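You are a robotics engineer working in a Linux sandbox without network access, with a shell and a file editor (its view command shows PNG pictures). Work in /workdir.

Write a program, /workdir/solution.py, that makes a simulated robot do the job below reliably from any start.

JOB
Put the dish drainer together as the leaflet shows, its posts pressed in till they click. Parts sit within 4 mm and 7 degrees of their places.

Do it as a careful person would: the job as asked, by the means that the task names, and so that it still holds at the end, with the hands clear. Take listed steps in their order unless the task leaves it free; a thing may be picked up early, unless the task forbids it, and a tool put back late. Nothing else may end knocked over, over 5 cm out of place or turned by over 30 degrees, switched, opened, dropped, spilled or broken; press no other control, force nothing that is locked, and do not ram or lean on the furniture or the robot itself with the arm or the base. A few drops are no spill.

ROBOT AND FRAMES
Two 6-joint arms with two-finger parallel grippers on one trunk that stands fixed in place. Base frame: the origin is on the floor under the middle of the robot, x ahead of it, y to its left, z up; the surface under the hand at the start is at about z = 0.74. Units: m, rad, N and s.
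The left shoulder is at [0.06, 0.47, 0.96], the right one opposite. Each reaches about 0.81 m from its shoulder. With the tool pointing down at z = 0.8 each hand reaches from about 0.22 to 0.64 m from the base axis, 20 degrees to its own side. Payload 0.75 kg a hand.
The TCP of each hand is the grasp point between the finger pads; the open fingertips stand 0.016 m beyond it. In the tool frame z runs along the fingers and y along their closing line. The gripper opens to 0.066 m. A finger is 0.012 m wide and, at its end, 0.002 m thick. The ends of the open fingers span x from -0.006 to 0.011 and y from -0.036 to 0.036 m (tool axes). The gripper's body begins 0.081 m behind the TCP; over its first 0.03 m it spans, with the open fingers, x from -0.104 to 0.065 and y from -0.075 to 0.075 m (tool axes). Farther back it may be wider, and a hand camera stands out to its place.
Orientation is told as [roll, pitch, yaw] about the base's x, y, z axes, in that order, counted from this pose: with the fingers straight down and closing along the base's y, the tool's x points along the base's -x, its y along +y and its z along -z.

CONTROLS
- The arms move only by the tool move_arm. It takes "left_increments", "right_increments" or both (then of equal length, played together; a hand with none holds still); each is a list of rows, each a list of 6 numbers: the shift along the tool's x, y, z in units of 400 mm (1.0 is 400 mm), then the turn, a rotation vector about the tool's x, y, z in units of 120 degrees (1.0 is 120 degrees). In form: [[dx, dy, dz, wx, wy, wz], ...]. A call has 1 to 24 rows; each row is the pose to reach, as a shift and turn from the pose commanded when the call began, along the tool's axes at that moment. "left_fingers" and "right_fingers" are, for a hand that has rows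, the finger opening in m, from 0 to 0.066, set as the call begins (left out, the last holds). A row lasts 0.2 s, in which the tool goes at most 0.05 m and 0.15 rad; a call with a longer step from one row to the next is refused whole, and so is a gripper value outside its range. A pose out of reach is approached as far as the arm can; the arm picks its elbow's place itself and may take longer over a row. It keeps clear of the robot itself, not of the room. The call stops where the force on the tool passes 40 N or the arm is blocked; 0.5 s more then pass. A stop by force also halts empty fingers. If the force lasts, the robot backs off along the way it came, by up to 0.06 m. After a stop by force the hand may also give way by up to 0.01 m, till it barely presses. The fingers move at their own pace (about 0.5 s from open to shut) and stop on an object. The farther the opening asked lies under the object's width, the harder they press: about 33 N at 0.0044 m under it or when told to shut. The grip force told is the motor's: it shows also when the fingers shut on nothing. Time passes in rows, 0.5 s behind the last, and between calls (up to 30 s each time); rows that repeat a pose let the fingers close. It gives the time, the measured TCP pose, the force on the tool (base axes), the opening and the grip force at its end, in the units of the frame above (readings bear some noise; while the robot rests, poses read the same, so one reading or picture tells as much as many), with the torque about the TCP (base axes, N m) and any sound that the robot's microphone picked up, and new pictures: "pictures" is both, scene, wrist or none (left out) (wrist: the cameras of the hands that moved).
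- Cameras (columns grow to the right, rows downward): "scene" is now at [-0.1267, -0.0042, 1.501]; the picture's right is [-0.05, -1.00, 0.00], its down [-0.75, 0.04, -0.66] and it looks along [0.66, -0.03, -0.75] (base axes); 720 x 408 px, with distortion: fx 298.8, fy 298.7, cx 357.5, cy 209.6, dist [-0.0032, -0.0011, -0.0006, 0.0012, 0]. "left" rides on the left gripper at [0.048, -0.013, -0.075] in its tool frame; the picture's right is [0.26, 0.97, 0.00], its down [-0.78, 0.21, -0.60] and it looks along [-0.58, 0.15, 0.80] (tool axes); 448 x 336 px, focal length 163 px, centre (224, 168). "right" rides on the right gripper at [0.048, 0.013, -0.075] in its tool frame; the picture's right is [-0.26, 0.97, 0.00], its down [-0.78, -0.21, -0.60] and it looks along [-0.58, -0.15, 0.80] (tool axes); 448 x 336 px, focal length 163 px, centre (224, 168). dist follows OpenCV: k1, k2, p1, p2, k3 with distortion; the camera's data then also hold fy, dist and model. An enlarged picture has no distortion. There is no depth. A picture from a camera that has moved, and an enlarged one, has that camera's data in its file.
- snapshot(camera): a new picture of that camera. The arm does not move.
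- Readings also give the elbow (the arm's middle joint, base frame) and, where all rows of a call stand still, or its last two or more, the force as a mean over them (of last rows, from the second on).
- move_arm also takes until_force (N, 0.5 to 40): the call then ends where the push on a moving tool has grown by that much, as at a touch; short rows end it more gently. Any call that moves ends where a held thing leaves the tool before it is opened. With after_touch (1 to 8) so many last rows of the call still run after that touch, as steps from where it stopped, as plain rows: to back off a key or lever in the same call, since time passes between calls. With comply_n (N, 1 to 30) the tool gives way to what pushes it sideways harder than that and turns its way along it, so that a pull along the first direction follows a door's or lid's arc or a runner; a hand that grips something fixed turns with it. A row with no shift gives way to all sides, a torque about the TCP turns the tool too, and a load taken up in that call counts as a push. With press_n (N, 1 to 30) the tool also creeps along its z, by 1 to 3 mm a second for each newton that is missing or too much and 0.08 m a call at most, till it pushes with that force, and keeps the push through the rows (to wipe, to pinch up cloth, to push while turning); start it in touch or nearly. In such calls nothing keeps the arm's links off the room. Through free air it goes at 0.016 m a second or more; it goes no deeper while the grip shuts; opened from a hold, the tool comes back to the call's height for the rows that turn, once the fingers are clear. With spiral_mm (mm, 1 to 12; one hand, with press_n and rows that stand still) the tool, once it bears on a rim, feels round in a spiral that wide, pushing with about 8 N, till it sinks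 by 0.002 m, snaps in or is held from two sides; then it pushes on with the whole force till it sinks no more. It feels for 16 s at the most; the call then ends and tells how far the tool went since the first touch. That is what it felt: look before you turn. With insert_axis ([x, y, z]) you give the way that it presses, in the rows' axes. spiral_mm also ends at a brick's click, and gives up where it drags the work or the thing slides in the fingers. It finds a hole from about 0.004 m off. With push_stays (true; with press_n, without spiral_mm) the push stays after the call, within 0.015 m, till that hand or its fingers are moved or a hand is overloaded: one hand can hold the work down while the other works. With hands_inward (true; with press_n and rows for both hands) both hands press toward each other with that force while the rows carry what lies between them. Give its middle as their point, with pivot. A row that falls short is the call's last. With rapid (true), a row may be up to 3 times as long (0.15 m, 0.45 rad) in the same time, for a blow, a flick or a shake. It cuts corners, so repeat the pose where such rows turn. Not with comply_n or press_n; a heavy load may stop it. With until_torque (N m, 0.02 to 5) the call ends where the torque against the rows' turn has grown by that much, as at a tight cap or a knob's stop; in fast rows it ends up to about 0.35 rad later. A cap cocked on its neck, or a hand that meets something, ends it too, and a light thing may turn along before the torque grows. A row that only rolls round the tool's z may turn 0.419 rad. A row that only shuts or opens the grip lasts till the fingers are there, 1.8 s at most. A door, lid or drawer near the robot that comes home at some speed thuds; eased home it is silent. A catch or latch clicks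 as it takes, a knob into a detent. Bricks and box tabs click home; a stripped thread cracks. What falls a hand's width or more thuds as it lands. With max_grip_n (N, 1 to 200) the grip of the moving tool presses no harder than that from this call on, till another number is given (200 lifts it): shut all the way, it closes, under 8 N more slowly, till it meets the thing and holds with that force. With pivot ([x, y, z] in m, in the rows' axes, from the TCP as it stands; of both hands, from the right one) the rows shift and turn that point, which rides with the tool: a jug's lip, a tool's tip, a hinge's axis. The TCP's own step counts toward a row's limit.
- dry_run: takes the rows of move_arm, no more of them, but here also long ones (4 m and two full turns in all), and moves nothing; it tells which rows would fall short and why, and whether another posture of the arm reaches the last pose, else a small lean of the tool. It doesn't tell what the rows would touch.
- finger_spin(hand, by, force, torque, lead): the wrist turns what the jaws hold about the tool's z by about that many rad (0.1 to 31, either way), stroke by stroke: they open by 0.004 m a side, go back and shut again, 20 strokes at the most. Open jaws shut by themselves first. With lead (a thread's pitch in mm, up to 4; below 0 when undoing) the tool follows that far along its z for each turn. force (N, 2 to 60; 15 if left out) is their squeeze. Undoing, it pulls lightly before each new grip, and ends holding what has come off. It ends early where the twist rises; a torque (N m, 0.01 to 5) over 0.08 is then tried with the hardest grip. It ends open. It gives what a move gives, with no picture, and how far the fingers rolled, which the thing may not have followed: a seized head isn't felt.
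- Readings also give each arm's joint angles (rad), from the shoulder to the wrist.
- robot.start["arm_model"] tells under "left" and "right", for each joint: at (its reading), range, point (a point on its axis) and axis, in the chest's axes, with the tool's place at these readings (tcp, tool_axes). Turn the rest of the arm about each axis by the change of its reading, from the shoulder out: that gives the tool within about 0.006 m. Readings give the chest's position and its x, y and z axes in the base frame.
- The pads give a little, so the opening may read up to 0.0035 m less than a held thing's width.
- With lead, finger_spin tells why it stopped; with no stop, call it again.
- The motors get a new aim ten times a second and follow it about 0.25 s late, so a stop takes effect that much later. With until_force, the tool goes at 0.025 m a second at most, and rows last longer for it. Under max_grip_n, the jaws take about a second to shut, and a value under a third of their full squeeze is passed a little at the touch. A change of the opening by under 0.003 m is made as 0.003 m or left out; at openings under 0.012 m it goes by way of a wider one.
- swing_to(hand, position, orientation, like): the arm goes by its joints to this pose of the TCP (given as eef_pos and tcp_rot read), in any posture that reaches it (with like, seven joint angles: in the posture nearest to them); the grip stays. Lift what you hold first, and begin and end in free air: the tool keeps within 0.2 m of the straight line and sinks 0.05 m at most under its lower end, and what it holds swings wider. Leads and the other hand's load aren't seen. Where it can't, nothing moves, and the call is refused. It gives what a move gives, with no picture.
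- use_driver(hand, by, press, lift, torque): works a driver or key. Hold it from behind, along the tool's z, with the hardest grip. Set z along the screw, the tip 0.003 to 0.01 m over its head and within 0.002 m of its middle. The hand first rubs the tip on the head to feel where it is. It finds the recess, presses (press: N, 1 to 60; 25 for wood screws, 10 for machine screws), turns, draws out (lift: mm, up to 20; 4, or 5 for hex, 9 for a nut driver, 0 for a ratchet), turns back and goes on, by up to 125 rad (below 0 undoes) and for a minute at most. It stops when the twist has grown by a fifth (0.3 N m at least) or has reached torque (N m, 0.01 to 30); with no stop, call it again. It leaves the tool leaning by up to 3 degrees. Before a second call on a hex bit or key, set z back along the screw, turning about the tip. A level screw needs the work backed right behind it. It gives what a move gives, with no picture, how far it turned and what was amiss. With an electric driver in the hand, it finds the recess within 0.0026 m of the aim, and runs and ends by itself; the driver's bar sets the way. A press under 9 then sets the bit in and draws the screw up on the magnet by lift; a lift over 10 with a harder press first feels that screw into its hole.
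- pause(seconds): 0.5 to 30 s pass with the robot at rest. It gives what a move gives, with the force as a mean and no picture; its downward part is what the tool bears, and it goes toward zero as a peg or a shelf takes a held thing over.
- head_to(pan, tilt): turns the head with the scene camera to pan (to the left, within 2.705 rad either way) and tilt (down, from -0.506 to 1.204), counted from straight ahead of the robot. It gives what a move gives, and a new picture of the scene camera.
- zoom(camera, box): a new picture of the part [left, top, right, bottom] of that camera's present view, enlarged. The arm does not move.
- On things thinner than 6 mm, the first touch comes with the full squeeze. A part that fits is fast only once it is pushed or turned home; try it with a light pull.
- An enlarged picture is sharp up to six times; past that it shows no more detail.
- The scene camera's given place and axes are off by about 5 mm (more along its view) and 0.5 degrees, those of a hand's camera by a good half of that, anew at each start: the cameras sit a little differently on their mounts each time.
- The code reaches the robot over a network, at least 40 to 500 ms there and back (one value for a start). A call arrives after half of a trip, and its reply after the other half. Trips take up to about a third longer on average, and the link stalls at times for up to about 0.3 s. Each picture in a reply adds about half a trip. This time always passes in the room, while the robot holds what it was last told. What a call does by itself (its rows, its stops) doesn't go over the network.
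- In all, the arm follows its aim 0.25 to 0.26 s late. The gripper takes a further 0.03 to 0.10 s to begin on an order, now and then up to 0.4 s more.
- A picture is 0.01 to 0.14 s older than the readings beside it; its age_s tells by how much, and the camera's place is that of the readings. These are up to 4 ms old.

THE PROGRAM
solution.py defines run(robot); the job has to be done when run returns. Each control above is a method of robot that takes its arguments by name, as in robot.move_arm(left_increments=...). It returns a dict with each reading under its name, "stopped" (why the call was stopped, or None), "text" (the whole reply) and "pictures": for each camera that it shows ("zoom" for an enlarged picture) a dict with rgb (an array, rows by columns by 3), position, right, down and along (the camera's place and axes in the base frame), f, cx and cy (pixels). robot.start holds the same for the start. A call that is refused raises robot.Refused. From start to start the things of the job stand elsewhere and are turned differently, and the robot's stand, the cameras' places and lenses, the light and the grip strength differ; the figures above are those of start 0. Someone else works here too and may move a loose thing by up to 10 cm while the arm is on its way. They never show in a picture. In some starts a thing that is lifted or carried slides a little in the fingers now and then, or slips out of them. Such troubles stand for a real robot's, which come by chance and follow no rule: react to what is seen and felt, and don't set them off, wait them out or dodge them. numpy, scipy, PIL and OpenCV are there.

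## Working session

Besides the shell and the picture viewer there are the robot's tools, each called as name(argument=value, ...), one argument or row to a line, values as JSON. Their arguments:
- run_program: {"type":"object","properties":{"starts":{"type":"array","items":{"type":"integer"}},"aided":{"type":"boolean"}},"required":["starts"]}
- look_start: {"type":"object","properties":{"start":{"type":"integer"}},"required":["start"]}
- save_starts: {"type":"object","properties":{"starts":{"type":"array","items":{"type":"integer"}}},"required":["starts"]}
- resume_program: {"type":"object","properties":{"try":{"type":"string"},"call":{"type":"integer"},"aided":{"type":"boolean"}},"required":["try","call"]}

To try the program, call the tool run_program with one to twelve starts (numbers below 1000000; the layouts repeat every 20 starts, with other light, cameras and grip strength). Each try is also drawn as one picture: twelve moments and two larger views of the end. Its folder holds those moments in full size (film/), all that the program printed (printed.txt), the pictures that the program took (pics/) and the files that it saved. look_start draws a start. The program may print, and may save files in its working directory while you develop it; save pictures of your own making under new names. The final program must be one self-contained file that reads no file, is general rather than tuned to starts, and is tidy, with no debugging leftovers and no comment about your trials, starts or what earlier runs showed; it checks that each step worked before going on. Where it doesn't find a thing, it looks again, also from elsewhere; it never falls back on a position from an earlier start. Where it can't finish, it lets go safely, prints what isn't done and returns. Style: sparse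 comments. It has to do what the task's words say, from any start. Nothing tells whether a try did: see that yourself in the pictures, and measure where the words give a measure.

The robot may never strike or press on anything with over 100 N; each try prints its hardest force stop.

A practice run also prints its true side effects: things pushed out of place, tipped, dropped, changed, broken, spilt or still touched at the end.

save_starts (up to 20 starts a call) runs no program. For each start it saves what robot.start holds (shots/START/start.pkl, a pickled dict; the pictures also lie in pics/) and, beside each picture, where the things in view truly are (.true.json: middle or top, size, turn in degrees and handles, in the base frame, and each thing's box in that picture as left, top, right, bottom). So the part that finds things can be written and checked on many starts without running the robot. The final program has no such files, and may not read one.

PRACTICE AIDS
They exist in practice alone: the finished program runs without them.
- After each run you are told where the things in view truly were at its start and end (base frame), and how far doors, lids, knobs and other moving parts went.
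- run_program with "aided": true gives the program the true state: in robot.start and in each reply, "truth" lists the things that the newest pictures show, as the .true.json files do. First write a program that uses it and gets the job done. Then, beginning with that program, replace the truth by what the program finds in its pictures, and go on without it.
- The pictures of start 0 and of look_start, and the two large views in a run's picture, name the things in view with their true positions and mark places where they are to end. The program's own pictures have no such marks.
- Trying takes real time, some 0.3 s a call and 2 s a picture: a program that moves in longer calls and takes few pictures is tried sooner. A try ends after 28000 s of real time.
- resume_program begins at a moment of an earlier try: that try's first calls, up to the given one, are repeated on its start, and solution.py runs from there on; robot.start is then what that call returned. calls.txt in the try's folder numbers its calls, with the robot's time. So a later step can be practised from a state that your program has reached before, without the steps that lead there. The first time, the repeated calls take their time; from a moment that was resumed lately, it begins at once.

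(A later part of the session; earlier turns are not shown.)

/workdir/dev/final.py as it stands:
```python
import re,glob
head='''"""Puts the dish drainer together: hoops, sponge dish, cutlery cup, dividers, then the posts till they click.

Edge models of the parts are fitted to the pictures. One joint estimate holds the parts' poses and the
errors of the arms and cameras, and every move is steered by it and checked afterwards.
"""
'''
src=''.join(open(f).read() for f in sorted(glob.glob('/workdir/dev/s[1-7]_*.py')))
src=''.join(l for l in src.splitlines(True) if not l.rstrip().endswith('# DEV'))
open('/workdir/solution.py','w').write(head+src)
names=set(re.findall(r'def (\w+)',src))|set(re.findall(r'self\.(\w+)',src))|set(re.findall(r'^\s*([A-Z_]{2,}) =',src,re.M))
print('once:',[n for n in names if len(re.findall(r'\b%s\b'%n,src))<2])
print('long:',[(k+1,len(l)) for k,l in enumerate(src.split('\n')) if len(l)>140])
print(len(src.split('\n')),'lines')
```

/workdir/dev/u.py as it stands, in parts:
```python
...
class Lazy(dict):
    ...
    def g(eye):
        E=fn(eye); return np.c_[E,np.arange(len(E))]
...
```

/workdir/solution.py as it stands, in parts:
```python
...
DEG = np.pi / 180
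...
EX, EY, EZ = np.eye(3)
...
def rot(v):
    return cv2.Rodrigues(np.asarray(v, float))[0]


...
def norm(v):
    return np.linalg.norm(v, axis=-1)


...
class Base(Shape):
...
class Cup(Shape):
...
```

```bash
cd /workdir/dev; mkdir -p old/v42; cp s?_*.py old/v42/; python final.py; python lint.py; cp ../solution.py final_b.py; head -24 ../solution.py; grep -n "#" ../solution.py | grep -v "^[0-9]*:# ----"; grep -n "open(\|pickle\|truth\|note(\|DEV\|checkpoint" ../solution.py; grep -n "print(" ../solution.py
```

```text
once: []
long: []
2302 lines
unused globals ['run']
attrs never read set()
"""Puts the dish drainer together: hoops, sponge dish, cutlery cup, dividers, then the posts till they click.

Edge models of the parts are fitted to the pictures. One joint estimate holds the parts' poses and the
errors of the arms and cameras, and every move is steered by it and checked afterwards.
"""
import copy
from collections import namedtuple

import numpy as np
import cv2
from scipy.linalg import block_diag
from scipy.spatial import ConvexHull, cKDTree
from scipy.spatial.transform import Rotation

MM = 0.001
DEG = np.pi / 180
TABLE = 0.74
EX, EY, EZ = np.eye(3)
DOWN = np.diag([-1.0, 1.0, -1.0])
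RNG = np.random.default_rng(0)


# ---------------------------------------------------------------- geometry

139:# A row holds a point, its tangent, its outward side, the picture channel that
140:# shows it, and the sign of that channel's outward change (0: either).
526:# Sizes in mm. Each thing's origin is the middle of its underside.
528:RESCUE = 4.0  # the cost of grasps meant for parts that have fallen over
671:        # A pinch on the straight bar lets the hoop swing; the bend does not.
763:        # Seen nearly from above, the shaft loses its colour.
2268:                print("Looking again: %s." % trouble)
2292:                print("The %s hand stays where it is: %s." % (arm.name, trouble))
2299:            print("Stopped: %s." % trouble)
2302:        print("Not done: %s." % ", ".join(left) if left else "The dish drainer is put together.")
```

run_program(
  starts=[211,212,213,218,228,214],
)

```text
start 211: the program ran to its end; ended at 1512 s after 913 calls; force stops 0; side effects: none; picture: runs/043_start211/film.png
truly, at the start (base frame, m): drainer base middle [0.4, 0.003, 0.753], turned -88.0 degrees; plate hoop middle [0.353, 0.424, 0.794], turned -84.0 degrees; plate hoop middle [0.357, 0.388, 0.794], turned -84.0 degrees; plate hoop middle [0.361, 0.352, 0.794], turned -84.0 degrees; plate hoop middle [0.365, 0.317, 0.794], turned -84.0 degrees; plate hoop middle [0.369, 0.281, 0.794], turned -84.0 degrees; plate hoop middle [0.373, 0.245, 0.794], turned -84.0 degrees; teal cutlery cup middle [0.28, -0.416, 0.789], turned -94.0 degrees; cup divider middle [0.387, -0.232, 0.8], turned -89.0 degrees; cup divider middle [0.335, -0.233, 0.8], turned -89.0 degrees; yellow sponge dish middle [0.388, -0.317, 0.763], turned -89.0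 degrees; teal glass post middle [0.492, -0.233, 0.807], turned -89.0 degrees; teal glass post middle [0.493, -0.289, 0.807], turned -89.0 degrees; teal glass post middle [0.494, -0.345, 0.807], turned -89.0 degrees; teal glass post middle [0.495, -0.401, 0.807], turned -89.0 degrees; hoop board middle [0.363, 0.335, 0.758], turned -84.0 degrees
truly, at the end (base frame, m): drainer base middle [0.4, 0.002, 0.753], turned -88.0 degrees; plate hoop middle [0.363, 0.144, 0.792], turned 92.0 degrees; plate hoop middle [0.364, 0.114, 0.792], turned 92.0 degrees; plate hoop middle [0.365, 0.084, 0.792], turned 92.0 degrees; plate hoop middle [0.366, 0.054, 0.792], turned 92.0 degrees; plate hoop middle [0.367, 0.024, 0.792], turned 92.0 degrees; plate hoop middle [0.368, -0.006, 0.792], turned 92.0 degrees; teal cutlery cup middle [0.372, -0.123, 0.788], turned 92.0 degrees; cup divider middle [0.389, -0.122, 0.802], turned -88.0 degrees; cup divider middle [0.355, -0.122, 0.802], turned -88.0 degrees; yellow sponge dish middle [0.37, -0.055, 0.761], turned 92.0 degrees; teal glass post middle [0.47, 0.13, 0.806], turned 27.0 degrees; teal glass post middle [0.472, 0.046, 0.806], turned 74.0 degrees; teal glass post middle [0.475, -0.038, 0.806], turned -58.0 degrees; teal glass post middle [0.477, -0.122, 0.806], turned 122.0 degrees; hoop board middle [0.365, 0.334, 0.758], turned -84.0 degrees
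The dish drainer is put together.

start 212: the program ran to its end; ended at 1377 s after 945 calls; force stops 0; side effects: none; picture: runs/043_start212/film.png
truly, at the start (base frame, m): drainer base middle [0.442, 0.025, 0.753], turned -92.0 degrees; plate hoop middle [0.405, 0.422, 0.794], turned -88.0 degrees; plate hoop middle [0.406, 0.386, 0.794], turned -88.0 degrees; plate hoop middle [0.407, 0.35, 0.794], turned -88.0 degrees; plate hoop middle [0.408, 0.314, 0.794], turned -88.0 degrees; plate hoop middle [0.409, 0.278, 0.794], turned -88.0 degrees; plate hoop middle [0.41, 0.242, 0.794], turned -88.0 degrees; teal cutlery cup middle [0.352, -0.425, 0.79], turned 143.0 degrees; cup divider middle [0.402, -0.214, 0.8], turned -86.0 degrees; cup divider middle [0.35, -0.218, 0.8], turned -86.0 degrees; yellow sponge dish middle [0.409, -0.299, 0.763], turned -86.0 degrees; teal glass post middle [0.507, -0.209, 0.807], turned -86.0 degrees; teal glass post middle [0.511, -0.265, 0.807], turned -86.0 degrees; teal glass post middle [0.516, -0.321, 0.807], turned -86.0 degrees; teal glass post middle [0.52, -0.377, 0.807], turned -86.0 degrees; hoop board middle [0.408, 0.332, 0.758], turned -88.0 degrees
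truly, at the end (base frame, m): drainer base middle [0.442, 0.024, 0.753], turned -92.0 degrees; plate hoop middle [0.414, 0.168, 0.792], turned -92.0 degrees; plate hoop middle [0.414, 0.139, 0.792], turned 88.0 degrees; plate hoop middle [0.413, 0.108, 0.792], turned 88.0 degrees; plate hoop middle [0.412, 0.078, 0.792], turned 88.0 degrees; plate hoop middle [0.411, 0.048, 0.792], turned 88.0 degrees; plate hoop middle [0.41, 0.019, 0.792], turned 88.0 degrees; teal cutlery cup middle [0.406, -0.099, 0.788], turned -92.0 degrees; cup divider middle [0.423, -0.1, 0.802], turned -92.0 degrees; cup divider middle [0.389, -0.099, 0.802], turned -92.0 degrees; yellow sponge dish middle [0.408, -0.03, 0.761], turned -92.0 degrees; teal glass post middle [0.52, 0.148, 0.806], turned -125.0 degrees; teal glass post middle [0.517, 0.064, 0.806], turned 38.0 degrees; teal glass post middle [0.515, -0.02, 0.806], turned 88.0 degrees; teal glass post middle [0.512, -0.104, 0.806], turned -81.0 degrees; hoop board middle [0.41, 0.333, 0.758], turned -88.0 degrees
The dish drainer is put together.

start 213: the program ran to its end; ended at 1346 s after 964 calls; force stops 0; side effects: none; picture: runs/043_start213/film.png
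truly, at the start (base frame, m): drainer base middle [0.427, 0.022, 0.753], turned -93.0 degrees; plate hoop middle [0.41, 0.425, 0.794], turned -90.0 degrees; plate hoop middle [0.41, 0.389, 0.794], turned -90.0 degrees; plate hoop middle [0.41, 0.353, 0.794], turned -90.0 degrees; plate hoop middle [0.41, 0.317, 0.794], turned -90.0 degrees; plate hoop middle [0.41, 0.281, 0.794], turned -90.0 degrees; plate hoop middle [0.41, 0.245, 0.794], turned -90.0 degrees; teal cutlery cup middle [0.279, -0.328, 0.786], turned 7.0 degrees; cup divider middle [0.392, -0.251, 0.8], turned -83.0 degrees; cup divider middle [0.341, -0.257, 0.8], turned -83.0 degrees; yellow sponge dish middle [0.402, -0.335, 0.763], turned -83.0 degrees; teal glass post middle [0.497, -0.241, 0.807], turned -83.0 degrees; teal glass post middle [0.504, -0.296, 0.807], turned -83.0 degrees; teal glass post middle [0.51, -0.352, 0.807], turned -83.0 degrees; teal glass post middle [0.517, -0.408, 0.807], turned -83.0 degrees; post board middle [0.423, -0.336, 0.754], turned -83.0 degrees
truly, at the end (base frame, m): drainer base middle [0.426, 0.021, 0.753], turned -94.0 degrees; plate hoop middle [0.403, 0.166, 0.792], turned 86.0 degrees; plate hoop middle [0.401, 0.136, 0.792], turned 86.0 degrees; plate hoop middle [0.399, 0.106, 0.792], turned 86.0 degrees; plate hoop middle [0.398, 0.076, 0.792], turned 86.0 degrees; plate hoop middle [0.396, 0.046, 0.792], turned 86.0 degrees; plate hoop middle [0.394, 0.016, 0.792], turned 86.0 degrees; teal cutlery cup middle [0.386, -0.1, 0.788], turned -94.0 degrees; cup divider middle [0.403, -0.101, 0.802], turned 86.0 degrees; cup divider middle [0.369, -0.099, 0.802], turned -94.0 degrees; yellow sponge dish middle [0.39, -0.032, 0.761], turned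 -94.0 degrees; teal glass post middle [0.508, 0.142, 0.806], turned -54.0 degrees; teal glass post middle [0.502, 0.058, 0.806], turned 57.0 degrees; teal glass post middle [0.497, -0.025, 0.806], turned 97.0 degrees; teal glass post middle [0.492, -0.109, 0.806], turned -52.0 degrees; hoop board middle [0.414, 0.334, 0.758], turned -91.0 degrees
The dish drainer is put together.

start 218: the program ran to its end; ended at 1331 s after 956 calls; force stops 0; side effects: none; picture: runs/043_start218/film.png
truly, at the start (base frame, m): drainer base middle [0.399, 0.018, 0.753], turned -98.0 degrees; plate hoop middle [0.41, 0.425, 0.794], turned -90.0 degrees; plate hoop middle [0.41, 0.389, 0.794], turned -90.0 degrees; plate hoop middle [0.41, 0.353, 0.794], turned -90.0 degrees; plate hoop middle [0.41, 0.317, 0.794], turned -90.0 degrees; plate hoop middle [0.41, 0.281, 0.794], turned -90.0 degrees; plate hoop middle [0.41, 0.245, 0.794], turned -90.0 degrees; teal cutlery cup middle [0.421, -0.419, 0.79], turned 149.0 degrees; cup divider middle [0.401, -0.232, 0.8], turned -90.0 degrees; cup divider middle [0.349, -0.232, 0.8], turned -90.0 degrees; yellow sponge dish middle [0.443, -0.253, 0.763], turned -177.0 degrees; teal glass post middle [0.506, -0.235, 0.807], turned -90.0 degrees; teal glass post middle [0.506, -0.291, 0.807], turned -90.0 degrees; teal glass post middle [0.507, -0.347, 0.807], turned -90.0 degrees; teal glass post middle [0.507, -0.403, 0.807], turned -90.0 degrees; hoop board middle [0.41, 0.335, 0.758], turned -90.0 degrees
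truly, at the end (base frame, m): drainer base middle [0.398, 0.016, 0.753], turned -98.0 degrees; plate hoop middle [0.387, 0.162, 0.792], turned 82.0 degrees; plate hoop middle [0.383, 0.132, 0.792], turned 82.0 degrees; plate hoop middle [0.378, 0.103, 0.792], turned 82.0 degrees; plate hoop middle [0.374, 0.073, 0.792], turned 82.0 degrees; plate hoop middle [0.37, 0.043, 0.792], turned 81.0 degrees; plate hoop middle [0.365, 0.014, 0.792], turned 82.0 degrees; teal cutlery cup middle [0.348, -0.101, 0.788], turned -99.0 degrees; cup divider middle [0.365, -0.104, 0.802], turned -98.0 degrees; cup divider middle [0.331, -0.098, 0.802], turned -98.0 degrees; yellow sponge dish middle [0.358, -0.034, 0.761], turned -99.0 degrees; teal glass post middle [0.489, 0.13, 0.806], turned 41.0 degrees; teal glass post middle [0.477, 0.047, 0.806], turned 59.0 degrees; teal glass post middle [0.465, -0.036, 0.806], turned 133.0 degrees; teal glass post middle [0.452, -0.119, 0.806], turned 52.0 degrees; hoop board middle [0.411, 0.334, 0.758], turned -90.0 degrees
Looking again: the hoop 1 is not seen in its place.
The dish drainer is put together.

start 228: the program ran to its end; ended at 1484 s after 971 calls; force stops 0; side effects: none; picture: runs/043_start228/film.png
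truly, at the start (base frame, m): drainer base middle [0.421, 0.016, 0.753], turned -84.0 degrees; plate hoop middle [0.417, 0.429, 0.794], turned -96.0 degrees; plate hoop middle [0.413, 0.393, 0.794], turned -96.0 degrees; plate hoop middle [0.41, 0.357, 0.794], turned -96.0 degrees; plate hoop middle [0.406, 0.322, 0.794], turned -96.0 degrees; plate hoop middle [0.403, 0.286, 0.794], turned -96.0 degrees; plate hoop middle [0.399, 0.25, 0.794], turned -96.0 degrees; teal cutlery cup middle [0.289, -0.378, 0.787], turned 170.0 degrees; cup divider middle [0.403, -0.244, 0.8], turned -89.0 degrees; cup divider middle [0.351, -0.244, 0.8], turned -89.0 degrees; yellow sponge dish middle [0.423, -0.435, 0.763], turned -142.0 degrees; teal glass post middle [0.508, -0.246, 0.807], turned -89.0 degrees; teal glass post middle [0.509, -0.302, 0.807], turned -89.0 degrees; teal glass post middle [0.509, -0.358, 0.807], turned -89.0 degrees; teal glass post middle [0.51, -0.414, 0.807], turned -89.0 degrees; post board middle [0.424, -0.332, 0.754], turned -89.0 degrees
truly, at the end (base frame, m): drainer base middle [0.421, 0.015, 0.753], turned -84.0 degrees; plate hoop middle [0.375, 0.153, 0.792], turned 96.0 degrees; plate hoop middle [0.377, 0.124, 0.792], turned 96.0 degrees; plate hoop middle [0.381, 0.094, 0.792], turned -84.0 degrees; plate hoop middle [0.383, 0.064, 0.792], turned 96.0 degrees; plate hoop middle [0.386, 0.035, 0.792], turned 96.0 degrees; plate hoop middle [0.389, 0.005, 0.792], turned 96.0 degrees; teal cutlery cup middle [0.401, -0.112, 0.788], turned 96.0 degrees; cup divider middle [0.418, -0.111, 0.802], turned 96.0 degrees; cup divider middle [0.383, -0.114, 0.802], turned 96.0 degrees; yellow sponge dish middle [0.395, -0.044, 0.761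], turned -84.0 degrees; teal glass post middle [0.482, 0.148, 0.806], turned -130.0 degrees; teal glass post middle [0.49, 0.064, 0.806], turned 35.0 degrees; teal glass post middle [0.498, -0.02, 0.806], turned 108.0 degrees; teal glass post middle [0.507, -0.103, 0.806], turned -65.0 degrees; hoop board middle [0.411, 0.339, 0.758], turned -96.0 degrees
The dish drainer is put together.

start 214: the program ran to its end; ended at 1447 s after 1008 calls; force stops 0; side effects: none; picture: runs/043_start214/film.png
truly, at the start (base frame, m): drainer base middle [0.43, 0.015, 0.753], turned -90.0 degrees; plate hoop middle [0.393, 0.427, 0.794], turned -97.0 degrees; plate hoop middle [0.389, 0.391, 0.794], turned -97.0 degrees; plate hoop middle [0.384, 0.355, 0.794], turned -97.0 degrees; plate hoop middle [0.38, 0.319, 0.794], turned -97.0 degrees; plate hoop middle [0.376, 0.284, 0.794], turned -97.0 degrees; plate hoop middle [0.371, 0.248, 0.794], turned -97.0 degrees; teal cutlery cup middle [0.324, -0.406, 0.79], turned -102.0 degrees; cup divider middle [0.399, -0.217, 0.8], turned -89.0 degrees; cup divider middle [0.347, -0.218, 0.8], turned -89.0 degrees; yellow sponge dish middle [0.43, -0.308, 0.763], turned 8.0 degrees; teal glass post middle [0.504, -0.218, 0.807], turned -89.0 degrees; teal glass post middle [0.505, -0.274, 0.807], turned -89.0 degrees; teal glass post middle [0.506, -0.33, 0.807], turned -89.0 degrees; teal glass post middle [0.507, -0.386, 0.807], turned -89.0 degrees; hoop board middle [0.382, 0.337, 0.758], turned -97.0 degrees
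truly, at the end (base frame, m): drainer base middle [0.429, 0.015, 0.753], turned -90.0 degrees; plate hoop middle [0.398, 0.158, 0.792], turned 90.0 degrees; plate hoop middle [0.398, 0.128, 0.792], turned 90.0 degrees; plate hoop middle [0.398, 0.097, 0.792], turned 90.0 degrees; plate hoop middle [0.397, 0.068, 0.792], turned 90.0 degrees; plate hoop middle [0.397, 0.039, 0.792], turned 90.0 degrees; plate hoop middle [0.397, 0.008, 0.792], turned 90.0 degrees; teal cutlery cup middle [0.396, -0.11, 0.788], turned -90.0 degrees; cup divider middle [0.413, -0.109, 0.802], turned -90.0 degrees; cup divider middle [0.379, -0.11, 0.802], turned -90.0 degrees; yellow sponge dish middle [0.397, -0.041, 0.761], turned -90.0 degrees; teal glass post middle [0.504, 0.14, 0.806], turned -40.0 degrees; teal glass post middle [0.503, 0.056, 0.806], turned 40.0 degrees; teal glass post middle [0.503, -0.028, 0.806], turned 91.0 degrees; teal glass post middle [0.503, -0.112, 0.806], turned -40.0 degrees; hoop board middle [0.383, 0.334, 0.758], turned -94.0 degrees
Looking again: the hoop 1 binds in its seat.
The dish drainer is put together.
```

```bash
cd /workdir/dev; cmp ../solution.py final_b.py && echo same; ls /workdir/runs/043_start214; cat /workdir/runs/043_start214/*.txt | grep -v "^ *[0-9]" | head -5 | cut -c1-300
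```

```text
same
calls.txt
film
film.png
pics
printed.txt
solution.py
Looking again: the hoop 1 binds in its seat.
The dish drainer is put together.
```

View /workdir/runs/043_start214/film.png

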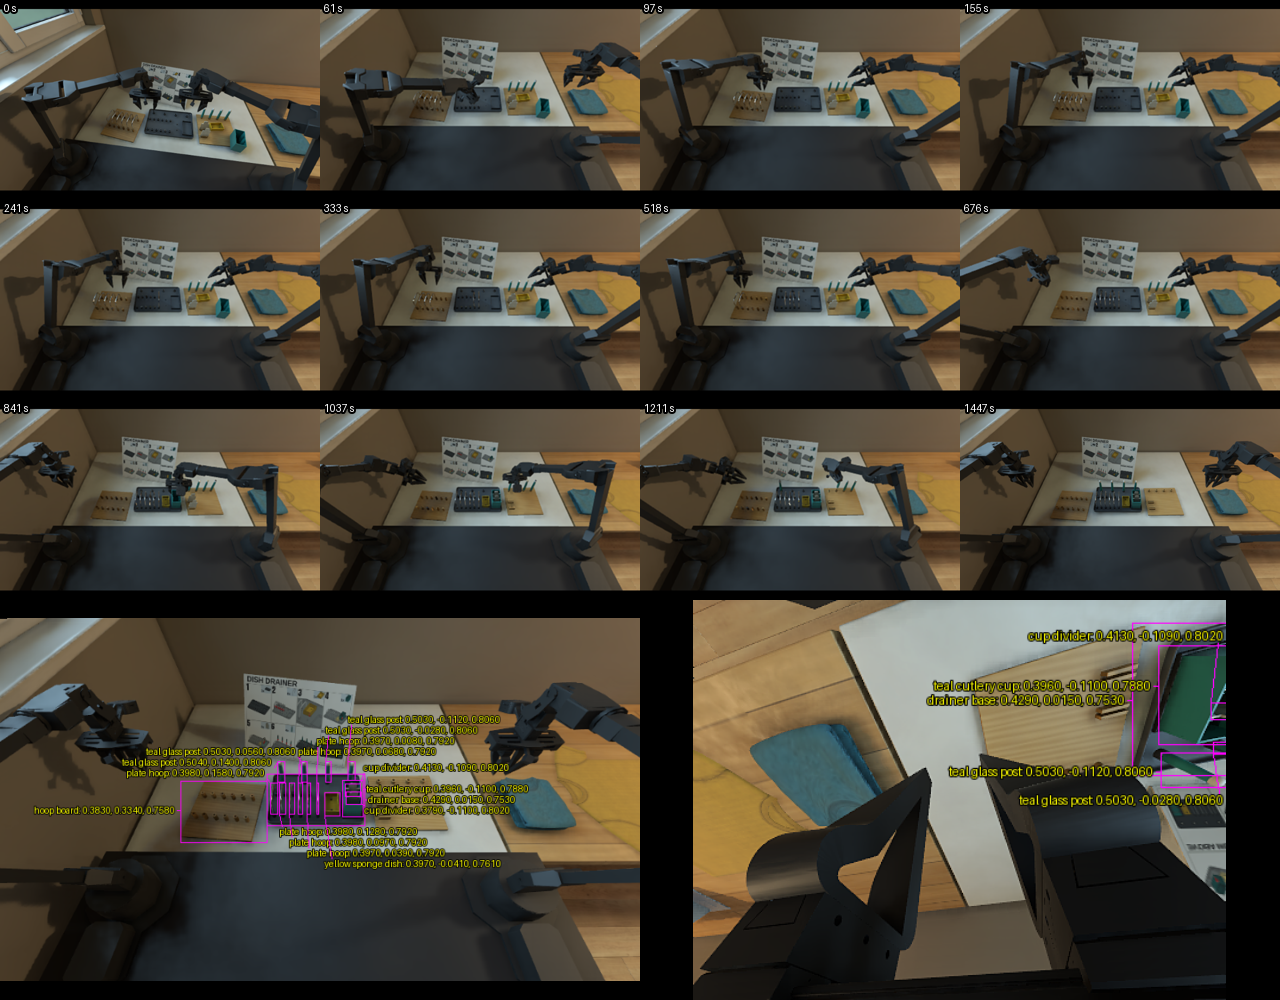

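run_program(
  starts=[210,215,216,217,219,227],
)

```text
start 210: the program ran to its end; ended at 1477 s after 978 calls; force stops 0; side effects: none; picture: runs/044_start210/film.png
truly, at the start (base frame, m): drainer base middle [0.527, 0.012, 0.753], turned -93.0 degrees; plate hoop middle [0.526, 0.426, 0.794], turned -89.0 degrees; plate hoop middle [0.527, 0.39, 0.794], turned -89.0 degrees; plate hoop middle [0.527, 0.354, 0.794], turned -89.0 degrees; plate hoop middle [0.528, 0.318, 0.794], turned -89.0 degrees; plate hoop middle [0.529, 0.282, 0.794], turned -89.0 degrees; plate hoop middle [0.529, 0.246, 0.794], turned -89.0 degrees; teal cutlery cup middle [0.453, -0.419, 0.79], turned 165.0 degrees; cup divider middle [0.503, -0.213, 0.8], turned -92.0 degrees; cup divider middle [0.451, -0.211, 0.8], turned -92.0 degrees; yellow sponge dish middle [0.389, -0.296, 0.761], turned 68.0 degrees; teal glass post middle [0.608, -0.22, 0.807], turned -92.0 degrees; teal glass post middle [0.606, -0.276, 0.807], turned -92.0 degrees; teal glass post middle [0.604, -0.332, 0.807], turned -92.0 degrees; teal glass post middle [0.602, -0.388, 0.807], turned -92.0 degrees; post board middle [0.52, -0.302, 0.754], turned -92.0 degrees
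truly, at the end (base frame, m): drainer base middle [0.526, 0.011, 0.753], turned -93.0 degrees; plate hoop middle [0.502, 0.156, 0.792], turned -93.0 degrees; plate hoop middle [0.5, 0.125, 0.792], turned -93.0 degrees; plate hoop middle [0.499, 0.095, 0.792], turned -93.0 degrees; plate hoop middle [0.497, 0.066, 0.792], turned -93.0 degrees; plate hoop middle [0.495, 0.036, 0.792], turned -93.0 degrees; plate hoop middle [0.493, 0.004, 0.792], turned -93.0 degrees; teal cutlery cup middle [0.486, -0.111, 0.788], turned 87.0 degrees; cup divider middle [0.504, -0.111, 0.802], turned 87.0 degrees; cup divider middle [0.47, -0.11, 0.802], turned -93.0 degrees; yellow sponge dish middle [0.49, -0.043, 0.761], turned -94.0 degrees; teal glass post middle [0.607, 0.132, 0.806], turned -6.0 degrees; teal glass post middle [0.602, 0.048, 0.806], turned 16.0 degrees; teal glass post middle [0.597, -0.035, 0.806], turned 15.0 degrees; teal glass post middle [0.592, -0.119, 0.806], turned -44.0 degrees; hoop board middle [0.525, 0.336, 0.758], turned -89.0 degrees
Looking again: the hoop 1 has slipped out of the fingers.
The dish drainer is put together.

start 215: the program ran to its end; ended at 1357 s after 992 calls; force stops 0; side effects: none; picture: runs/044_start215/film.png
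truly, at the start (base frame, m): drainer base middle [0.496, 0.015, 0.753], turned -90.0 degrees; plate hoop middle [0.42, 0.426, 0.794], turned -84.0 degrees; plate hoop middle [0.424, 0.391, 0.794], turned -84.0 degrees; plate hoop middle [0.428, 0.355, 0.794], turned -84.0 degrees; plate hoop middle [0.432, 0.319, 0.794], turned -84.0 degrees; plate hoop middle [0.436, 0.283, 0.794], turned -84.0 degrees; plate hoop middle [0.44, 0.247, 0.794], turned -84.0 degrees; teal cutlery cup middle [0.399, -0.401, 0.79], turned -2.0 degrees; cup divider middle [0.442, -0.21, 0.8], turned -86.0 degrees; cup divider middle [0.39, -0.214, 0.8], turned -86.0 degrees; yellow sponge dish middle [0.495, -0.313, 0.763], turned 166.0 degrees; teal glass post middle [0.547, -0.205, 0.807], turned -86.0 degrees; teal glass post middle [0.551, -0.261, 0.807], turned -86.0 degrees; teal glass post middle [0.555, -0.317, 0.807], turned -86.0 degrees; teal glass post middle [0.559, -0.372, 0.807], turned -86.0 degrees; post board middle [0.468, -0.296, 0.754], turned -86.0 degrees
truly, at the end (base frame, m): drainer base middle [0.495, 0.014, 0.753], turned -90.0 degrees; plate hoop middle [0.463, 0.157, 0.792], turned 90.0 degrees; plate hoop middle [0.463, 0.127, 0.792], turned 90.0 degrees; plate hoop middle [0.463, 0.097, 0.792], turned 90.0 degrees; plate hoop middle [0.463, 0.067, 0.792], turned 90.0 degrees; plate hoop middle [0.463, 0.037, 0.792], turned 90.0 degrees; plate hoop middle [0.464, 0.007, 0.792], turned 90.0 degrees; teal cutlery cup middle [0.464, -0.11, 0.788], turned -90.0 degrees; cup divider middle [0.481, -0.109, 0.802], turned 90.0 degrees; cup divider middle [0.448, -0.11, 0.802], turned -90.0 degrees; yellow sponge dish middle [0.464, -0.041, 0.761], turned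 90.0 degrees; teal glass post middle [0.569, 0.141, 0.806], turned -36.0 degrees; teal glass post middle [0.569, 0.057, 0.806], turned 40.0 degrees; teal glass post middle [0.57, -0.027, 0.806], turned 41.0 degrees; teal glass post middle [0.57, -0.111, 0.806], turned -61.0 degrees; hoop board middle [0.434, 0.336, 0.758], turned -84.0 degrees
The dish drainer is put together.

start 216: the program ran to its end; ended at 1368 s after 963 calls; force stops 0; side effects: none; picture: runs/044_start216/film.png
truly, at the start (base frame, m): drainer base middle [0.396, 0.1, 0.753], turned -90.0 degrees; plate hoop middle [0.41, 0.525, 0.794], turned -90.0 degrees; plate hoop middle [0.41, 0.489, 0.794], turned -90.0 degrees; plate hoop middle [0.41, 0.453, 0.794], turned -90.0 degrees; plate hoop middle [0.41, 0.417, 0.794], turned -90.0 degrees; plate hoop middle [0.41, 0.381, 0.794], turned -90.0 degrees; plate hoop middle [0.41, 0.345, 0.794], turned -90.0 degrees; teal cutlery cup middle [0.339, -0.333, 0.79], turned 118.0 degrees; cup divider middle [0.405, -0.127, 0.8], turned -89.0 degrees; cup divider middle [0.353, -0.129, 0.8], turned -89.0 degrees; yellow sponge dish middle [0.45, -0.332, 0.763], turned 164.0 degrees; teal glass post middle [0.51, -0.128, 0.807], turned -89.0 degrees; teal glass post middle [0.511, -0.184, 0.807], turned -89.0 degrees; teal glass post middle [0.512, -0.24, 0.807], turned -89.0 degrees; teal glass post middle [0.514, -0.296, 0.807], turned -89.0 degrees; hoop board middle [0.41, 0.435, 0.758], turned -90.0 degrees
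truly, at the end (base frame, m): drainer base middle [0.396, 0.099, 0.753], turned -90.0 degrees; plate hoop middle [0.365, 0.242, 0.792], turned -90.0 degrees; plate hoop middle [0.364, 0.212, 0.792], turned -90.0 degrees; plate hoop middle [0.364, 0.183, 0.792], turned -90.0 degrees; plate hoop middle [0.364, 0.152, 0.792], turned -90.0 degrees; plate hoop middle [0.364, 0.121, 0.792], turned 90.0 degrees; plate hoop middle [0.364, 0.092, 0.792], turned 90.0 degrees; teal cutlery cup middle [0.363, -0.025, 0.788], turned -90.0 degrees; cup divider middle [0.38, -0.025, 0.802], turned 90.0 degrees; cup divider middle [0.346, -0.026, 0.802], turned 90.0 degrees; yellow sponge dish middle [0.364, 0.044, 0.761], turned 90.0 degrees; teal glass post middle [0.47, 0.225, 0.806], turned 159.0 degrees; teal glass post middle [0.47, 0.141, 0.806], turned 30.0 degrees; teal glass post middle [0.47, 0.057, 0.806], turned 41.0 degrees; teal glass post middle [0.469, -0.027, 0.806], turned -59.0 degrees; hoop board middle [0.411, 0.436, 0.758], turned -90.0 degrees
The dish drainer is put together.

start 217: the program ran to its end; ended at 1293 s after 993 calls; force stops 0; side effects: none; picture: runs/044_start217/film.png
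truly, at the start (base frame, m): drainer base middle [0.43, 0.015, 0.753], turned -90.0 degrees; plate hoop middle [0.442, 0.427, 0.794], turned -99.0 degrees; plate hoop middle [0.436, 0.392, 0.794], turned -99.0 degrees; plate hoop middle [0.43, 0.356, 0.794], turned -99.0 degrees; plate hoop middle [0.424, 0.321, 0.794], turned -99.0 degrees; plate hoop middle [0.418, 0.285, 0.794], turned -99.0 degrees; plate hoop middle [0.412, 0.25, 0.794], turned -99.0 degrees; teal cutlery cup middle [0.337, -0.431, 0.788], turned -162.0 degrees; cup divider middle [0.393, -0.207, 0.8], turned -88.0 degrees; cup divider middle [0.341, -0.208, 0.8], turned -88.0 degrees; yellow sponge dish middle [0.395, -0.292, 0.763], turned -88.0 degrees; teal glass post middle [0.498, -0.207, 0.807], turned -88.0 degrees; teal glass post middle [0.5, -0.263, 0.807], turned -88.0 degrees; teal glass post middle [0.501, -0.319, 0.807], turned -88.0 degrees; teal glass post middle [0.503, -0.375, 0.807], turned -88.0 degrees; post board middle [0.415, -0.294, 0.754], turned -88.0 degrees
truly, at the end (base frame, m): drainer base middle [0.429, 0.014, 0.753], turned -90.0 degrees; plate hoop middle [0.397, 0.157, 0.792], turned 90.0 degrees; plate hoop middle [0.398, 0.127, 0.792], turned 90.0 degrees; plate hoop middle [0.398, 0.097, 0.792], turned 90.0 degrees; plate hoop middle [0.398, 0.067, 0.792], turned 90.0 degrees; plate hoop middle [0.397, 0.037, 0.792], turned 90.0 degrees; plate hoop middle [0.397, 0.007, 0.792], turned 90.0 degrees; teal cutlery cup middle [0.397, -0.109, 0.788], turned -90.0 degrees; cup divider middle [0.415, -0.109, 0.802], turned 90.0 degrees; cup divider middle [0.381, -0.11, 0.802], turned -90.0 degrees; yellow sponge dish middle [0.397, -0.041, 0.761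], turned -90.0 degrees; teal glass post middle [0.503, 0.14, 0.806], turned -40.0 degrees; teal glass post middle [0.503, 0.056, 0.806], turned 42.0 degrees; teal glass post middle [0.503, -0.028, 0.806], turned 91.0 degrees; teal glass post middle [0.503, -0.112, 0.806], turned -40.0 degrees; hoop board middle [0.431, 0.338, 0.758], turned -98.0 degrees
Looking again: the hoop 5 binds in its seat.
The dish drainer is put together.

start 219: the program ran to its end; ended at 1400 s after 955 calls; force stops 0; side effects: none; picture: runs/044_start219/film.png
truly, at the start (base frame, m): drainer base middle [0.486, 0.016, 0.753], turned -89.0 degrees; plate hoop middle [0.452, 0.431, 0.794], turned -95.0 degrees; plate hoop middle [0.449, 0.395, 0.794], turned -95.0 degrees; plate hoop middle [0.446, 0.359, 0.794], turned -95.0 degrees; plate hoop middle [0.443, 0.323, 0.794], turned -95.0 degrees; plate hoop middle [0.439, 0.287, 0.794], turned -95.0 degrees; plate hoop middle [0.436, 0.251, 0.794], turned -95.0 degrees; teal cutlery cup middle [0.45, -0.405, 0.79], turned -22.0 degrees; cup divider middle [0.486, -0.217, 0.8], turned -84.0 degrees; cup divider middle [0.434, -0.222, 0.8], turned -84.0 degrees; yellow sponge dish middle [0.383, -0.265, 0.762], turned -4.0 degrees; teal glass post middle [0.59, -0.209, 0.807], turned -84.0 degrees; teal glass post middle [0.596, -0.264, 0.807], turned -84.0 degrees; teal glass post middle [0.602, -0.32, 0.807], turned -84.0 degrees; teal glass post middle [0.608, -0.376, 0.807], turned -84.0 degrees; hoop board middle [0.444, 0.341, 0.758], turned -95.0 degrees
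truly, at the end (base frame, m): drainer base middle [0.486, 0.015, 0.753], turned -89.0 degrees; plate hoop middle [0.451, 0.158, 0.792], turned 91.0 degrees; plate hoop middle [0.452, 0.128, 0.792], turned 91.0 degrees; plate hoop middle [0.453, 0.098, 0.792], turned 91.0 degrees; plate hoop middle [0.453, 0.069, 0.792], turned 91.0 degrees; plate hoop middle [0.454, 0.038, 0.792], turned 92.0 degrees; plate hoop middle [0.455, 0.008, 0.792], turned 91.0 degrees; teal cutlery cup middle [0.457, -0.11, 0.788], turned 91.0 degrees; cup divider middle [0.474, -0.109, 0.802], turned 91.0 degrees; cup divider middle [0.44, -0.111, 0.802], turned -89.0 degrees; yellow sponge dish middle [0.456, -0.041, 0.761], turned -89.0 degrees; teal glass post middle [0.557, 0.143, 0.806], turned 30.0 degrees; teal glass post middle [0.559, 0.059, 0.806], turned 23.0 degrees; teal glass post middle [0.561, -0.025, 0.806], turned -30.0 degrees; teal glass post middle [0.563, -0.109, 0.806], turned -79.0 degrees; hoop board middle [0.448, 0.342, 0.758], turned -95.0 degrees
The dish drainer is put together.

start 227: the program ran to its end; ended at 1439 s after 976 calls; force stops 0; side effects: none; picture: runs/044_start227/film.png
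truly, at the start (base frame, m): drainer base middle [0.399, 0.122, 0.753], turned 96.0 degrees; plate hoop middle [0.409, 0.527, 0.794], turned -90.0 degrees; plate hoop middle [0.409, 0.491, 0.794], turned -90.0 degrees; plate hoop middle [0.41, 0.455, 0.794], turned -90.0 degrees; plate hoop middle [0.41, 0.419, 0.794], turned -90.0 degrees; plate hoop middle [0.41, 0.383, 0.794], turned -90.0 degrees; plate hoop middle [0.41, 0.347, 0.794], turned -90.0 degrees; teal cutlery cup middle [0.418, -0.318, 0.789], turned -167.0 degrees; cup divider middle [0.414, -0.101, 0.8], turned -90.0 degrees; cup divider middle [0.362, -0.101, 0.8], turned -90.0 degrees; yellow sponge dish middle [0.356, -0.199, 0.763], turned 87.0 degrees; teal glass post middle [0.519, -0.103, 0.807], turned -90.0 degrees; teal glass post middle [0.519, -0.159, 0.807], turned -90.0 degrees; teal glass post middle [0.519, -0.215, 0.807], turned -90.0 degrees; teal glass post middle [0.519, -0.271, 0.807], turned -90.0 degrees; post board middle [0.434, -0.189, 0.754], turned -90.0 degrees
truly, at the end (base frame, m): drainer base middle [0.398, 0.12, 0.753], turned 96.0 degrees; plate hoop middle [0.429, 0.131, 0.792], turned 96.0 degrees; plate hoop middle [0.433, 0.101, 0.792], turned 96.0 degrees; plate hoop middle [0.436, 0.071, 0.792], turned 96.0 degrees; plate hoop middle [0.439, 0.041, 0.792], turned 96.0 degrees; plate hoop middle [0.442, 0.012, 0.792], turned 96.0 degrees; plate hoop middle [0.445, -0.019, 0.792], turned 96.0 degrees; teal cutlery cup middle [0.418, 0.247, 0.788], turned 96.0 degrees; cup divider middle [0.435, 0.249, 0.802], turned 96.0 degrees; cup divider middle [0.401, 0.245, 0.802], turned 96.0 degrees; yellow sponge dish middle [0.425, 0.18, 0.761], turned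 96.0 degrees; teal glass post middle [0.312, 0.238, 0.806], turned 86.0 degrees; teal glass post middle [0.32, 0.154, 0.806], turned 16.0 degrees; teal glass post middle [0.329, 0.071, 0.806], turned -82.0 degrees; teal glass post middle [0.338, -0.013, 0.806], turned -44.0 degrees; hoop board middle [0.409, 0.436, 0.758], turned -89.0 degrees
The dish drainer is put together.
```

```bash
cd /workdir/dev; cat > k28.py <<'E'
from off import *
# base x y yaw | 6 hoops | cup | 2 dividers | dish | 4 posts (mm, degrees), from the reported true end states
D={211:"400 2 -88|363 144 92,364 114 92,365 84 92,366 54 92,367 24 92,368 -6 92|372 -123 92|389 -122 -88,355 -122 -88|370 -55 92|470 130,472 46,475 -38,477 -122",
212:"442 24 -92|414 168 -92,414 139 88,413 108 88,412 78 88,411 48 88,410 19 88|406 -99 -92|423 -100 -92,389 -99 -92|408 -30 -92|520 148,517 64,515 -20,512 -104",
213:"426 21 -94|403 166 86,401 136 86,399 106 86,398 76 86,396 46 86,394 16 86|386 -100 -94|403 -101 86,369 -99 -94|390 -32 -94|508 142,502 58,497 -25,492 -109",
218:"398 16 -98|387 162 82,383 132 82,378 103 82,374 73 82,370 43 81,365 14 82|348 -101 -99|365 -104 -98,331 -98 -98|358 -34 -99|489 130,477 47,465 -36,452 -119",
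228:"421 15 -84|375 153 96,377 124 96,381 94 -84,383 64 96,386 35 96,389 5 96|401 -112 96|418 -111 96,383 -114 96|395 -44 -84|482 148,490 64,498 -20,507 -103",
214:"429 15 -90|398 158 90,398 128 90,398 97 90,397 68 90,397 39 90,397 8 90|396 -110 -90|413 -109 -90,379 -110 -90|397 -41 -90|504 140,503 56,503 -28,503 -112",
210:"526 11 -93|502 156 -93,500 125 -93,499 95 -93,497 66 -93,495 36 -93,493 4 -93|486 -111 87|504 -111 87,470 -110 -93|490 -43 -94|607 132,602 48,597 -35,592 -119",
215:"495 14 -90|463 157 90,463 127 90,463 97 90,463 67 90,463 37 90,464 7 90|464 -110 -90|481 -109 90,448 -110 -90|464 -41 90|569 141,569 57,570 -27,570 -111",
216:"396 99 -90|365 242 -90,364 212 -90,364 183 -90,364 152 -90,364 121 90,364 92 90|363 -25 -90|380 -25 90,346 -26 90|364 44 90|470 225,470 141,470 57,469 -27",
217:"429 14 -90|397 157 90,398 127 90,398 97 90,398 67 90,397 37 90,397 7 90|397 -109 -90|415 -109 90,381 -110 -90|397 -41 -90|503 140,503 56,503 -28,503 -112",
219:"486 15 -89|451 158 91,452 128 91,453 98 91,453 69 91,454 38 92,455 8 91|457 -110 91|474 -109 91,440 -111 -89|456 -41 -89|557 143,559 59,561 -25,563 -109",
227:"398 120 96|429 131 96,433 101 96,436 71 96,439 41 96,442 12 96,445 -19 96|418 247 96|435 249 96,401 245 96|425 180 96|312 238,320 154,329 71,338 -13"}
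W=Base.WELL; seats=[Base.HOOPS,[W],[(W[0],W[1]+y) for y in Cup.SLOTS],[Base.PEGS],Base.POSTS]
for k,s in D.items():
    G=[np.array([[float(x) for x in p.split()] for p in g.split(',')]) for g in s.split('|')]; x,y,yaw=G[0][0]; R=rot(yaw*DEG*EZ)[:2,:2]
    d=[np.min(norm(((g[:,:2]-(x,y))@R)[:,None]-np.array(S)),1).max() for g,S in zip(G[1:],seats)]
    a=max(np.abs((g[:,2]-yaw+90)%180-90).max() for g in G[1:5])
    print(k,'worst mm (hoop,cup,div,dish,post)',np.round(d,1),'worst deg',a)
E
python k28.py; cmp ../solution.py final_b.py && cmp ../solution.py ../runs/044_start227/solution.py && echo "solution.py is the tested file"; head -c 600 ../runs/044_start210/calls.txt
```

```text
211 worst mm (hoop,cup,div,dish,post) [1.1 1.  0.8 0.9 2.3] worst deg 0.0
212 worst mm (hoop,cup,div,dish,post) [1.7 1.1 1.7 0.2 0.8] worst deg 0.0
213 worst mm (hoop,cup,div,dish,post) [1.6 0.6 0.7 0.5 1.3] worst deg 0.0
218 worst mm (hoop,cup,div,dish,post) [1.7 1.4 1.8 0.8 2.3] worst deg 1.0
228 worst mm (hoop,cup,div,dish,post) [2.2 1.7 2.7 1.  2.4] worst deg 0.0
214 worst mm (hoop,cup,div,dish,post) [2.4 2.2 2.2 1.  2.4] worst deg 0.0
210 worst mm (hoop,cup,div,dish,post) [3.  1.9 1.  1.5 2.3] worst deg 1.0
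215 worst mm (hoop,cup,div,dish,post) [1.5 1.3 2.1 0.9 0.9] worst deg 0.0
216 worst mm (hoop,cup,div,dish,post) [2.2 1.4 2.2 0.1 1.6] worst deg 0.0
217 worst mm (hoop,cup,div,dish,post) [1.5 0.1 1.3 0.1 1.2] worst deg 0.0
219 worst mm (hoop,cup,div,dish,post) [1.  1.6 2.2 1.  1. ] worst deg 1.0
227 worst mm (hoop,cup,div,dish,post) [2.3 1.7 1.9 2.2 1.8] worst deg 0.0
solution.py is the tested file
1 1.0 s swing_to
2 2.0 s swing_to
3 5.8 s move_arm
4 7.2 s head_to
5 7.6 s zoom
6 8.0 s zoom
7 8.4 s zoom
8 12.4 s zoom
9 16.9 s zoom
10 29.5 s zoom
11 32.8 s zoom
12 42.9 s zoom
13 43.6 s zoom
14 48.2 s move_arm
15 48.5 s zoom
16 52.9 s move_arm
17 53.2 s zoom
18 59.0 s move_arm
19 60.4 s move_arm
20 60.7 s zoom
21 65.0 s move_arm
22 65.2 s zoom
23 70.7 s move_arm
24 71.0 s zoom
25 75.6 s move_arm
26 75.9 s zoom
27 80.0 s move_arm
28 80.3 s zoom
29 86.2 s move_arm
30 87.6 s move_arm
31 87.9 s zoom
32 92.1 s move_arm
33 92.4 s zoom
34 98.4 s move_arm
35 103.2 s move_arm
36 103.5 s zoom
37 103.
```

View /workdir/runs/044_start210/film.png

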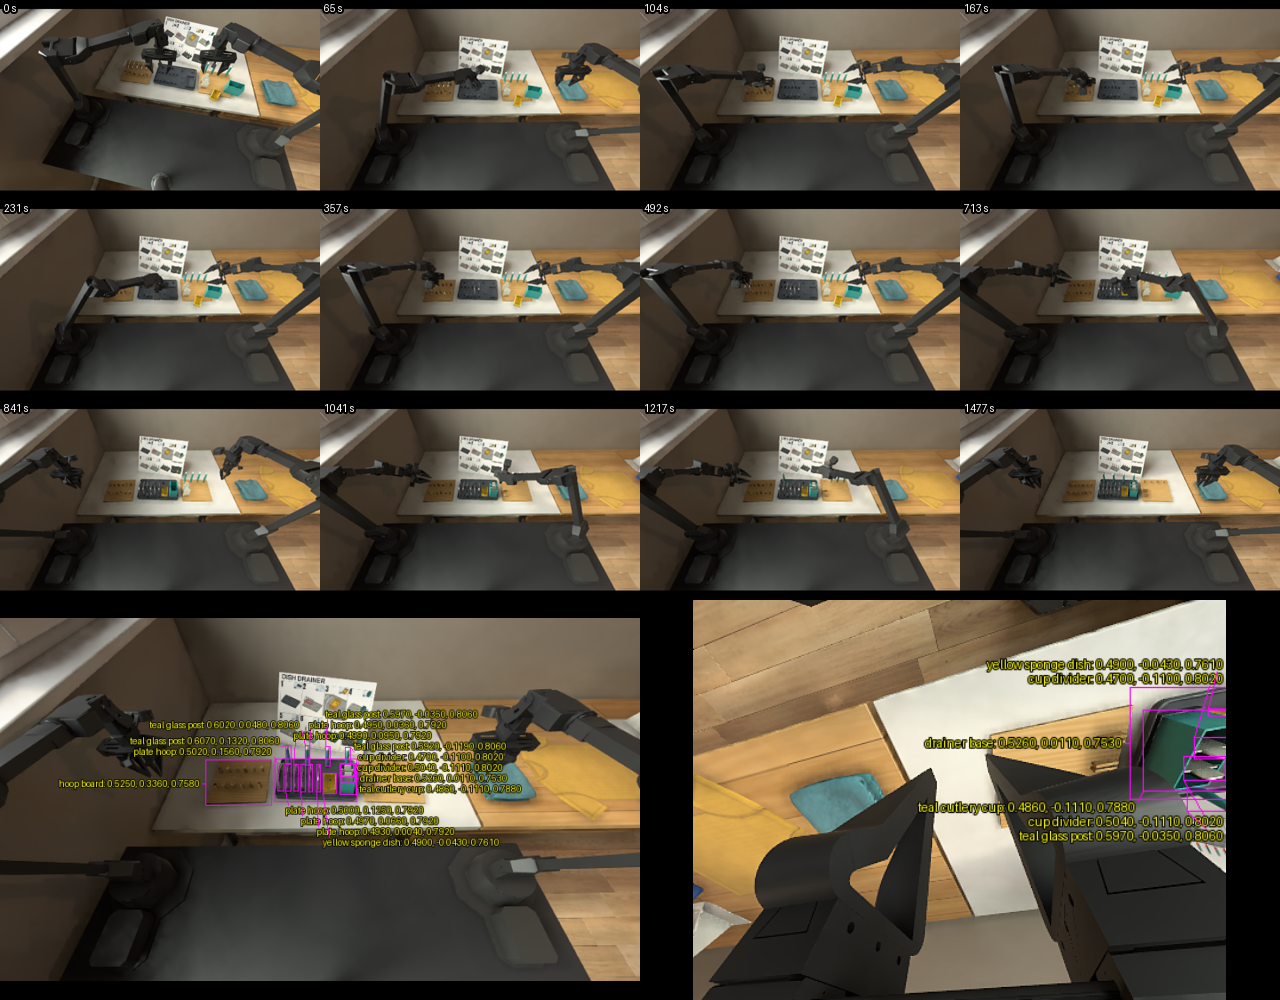

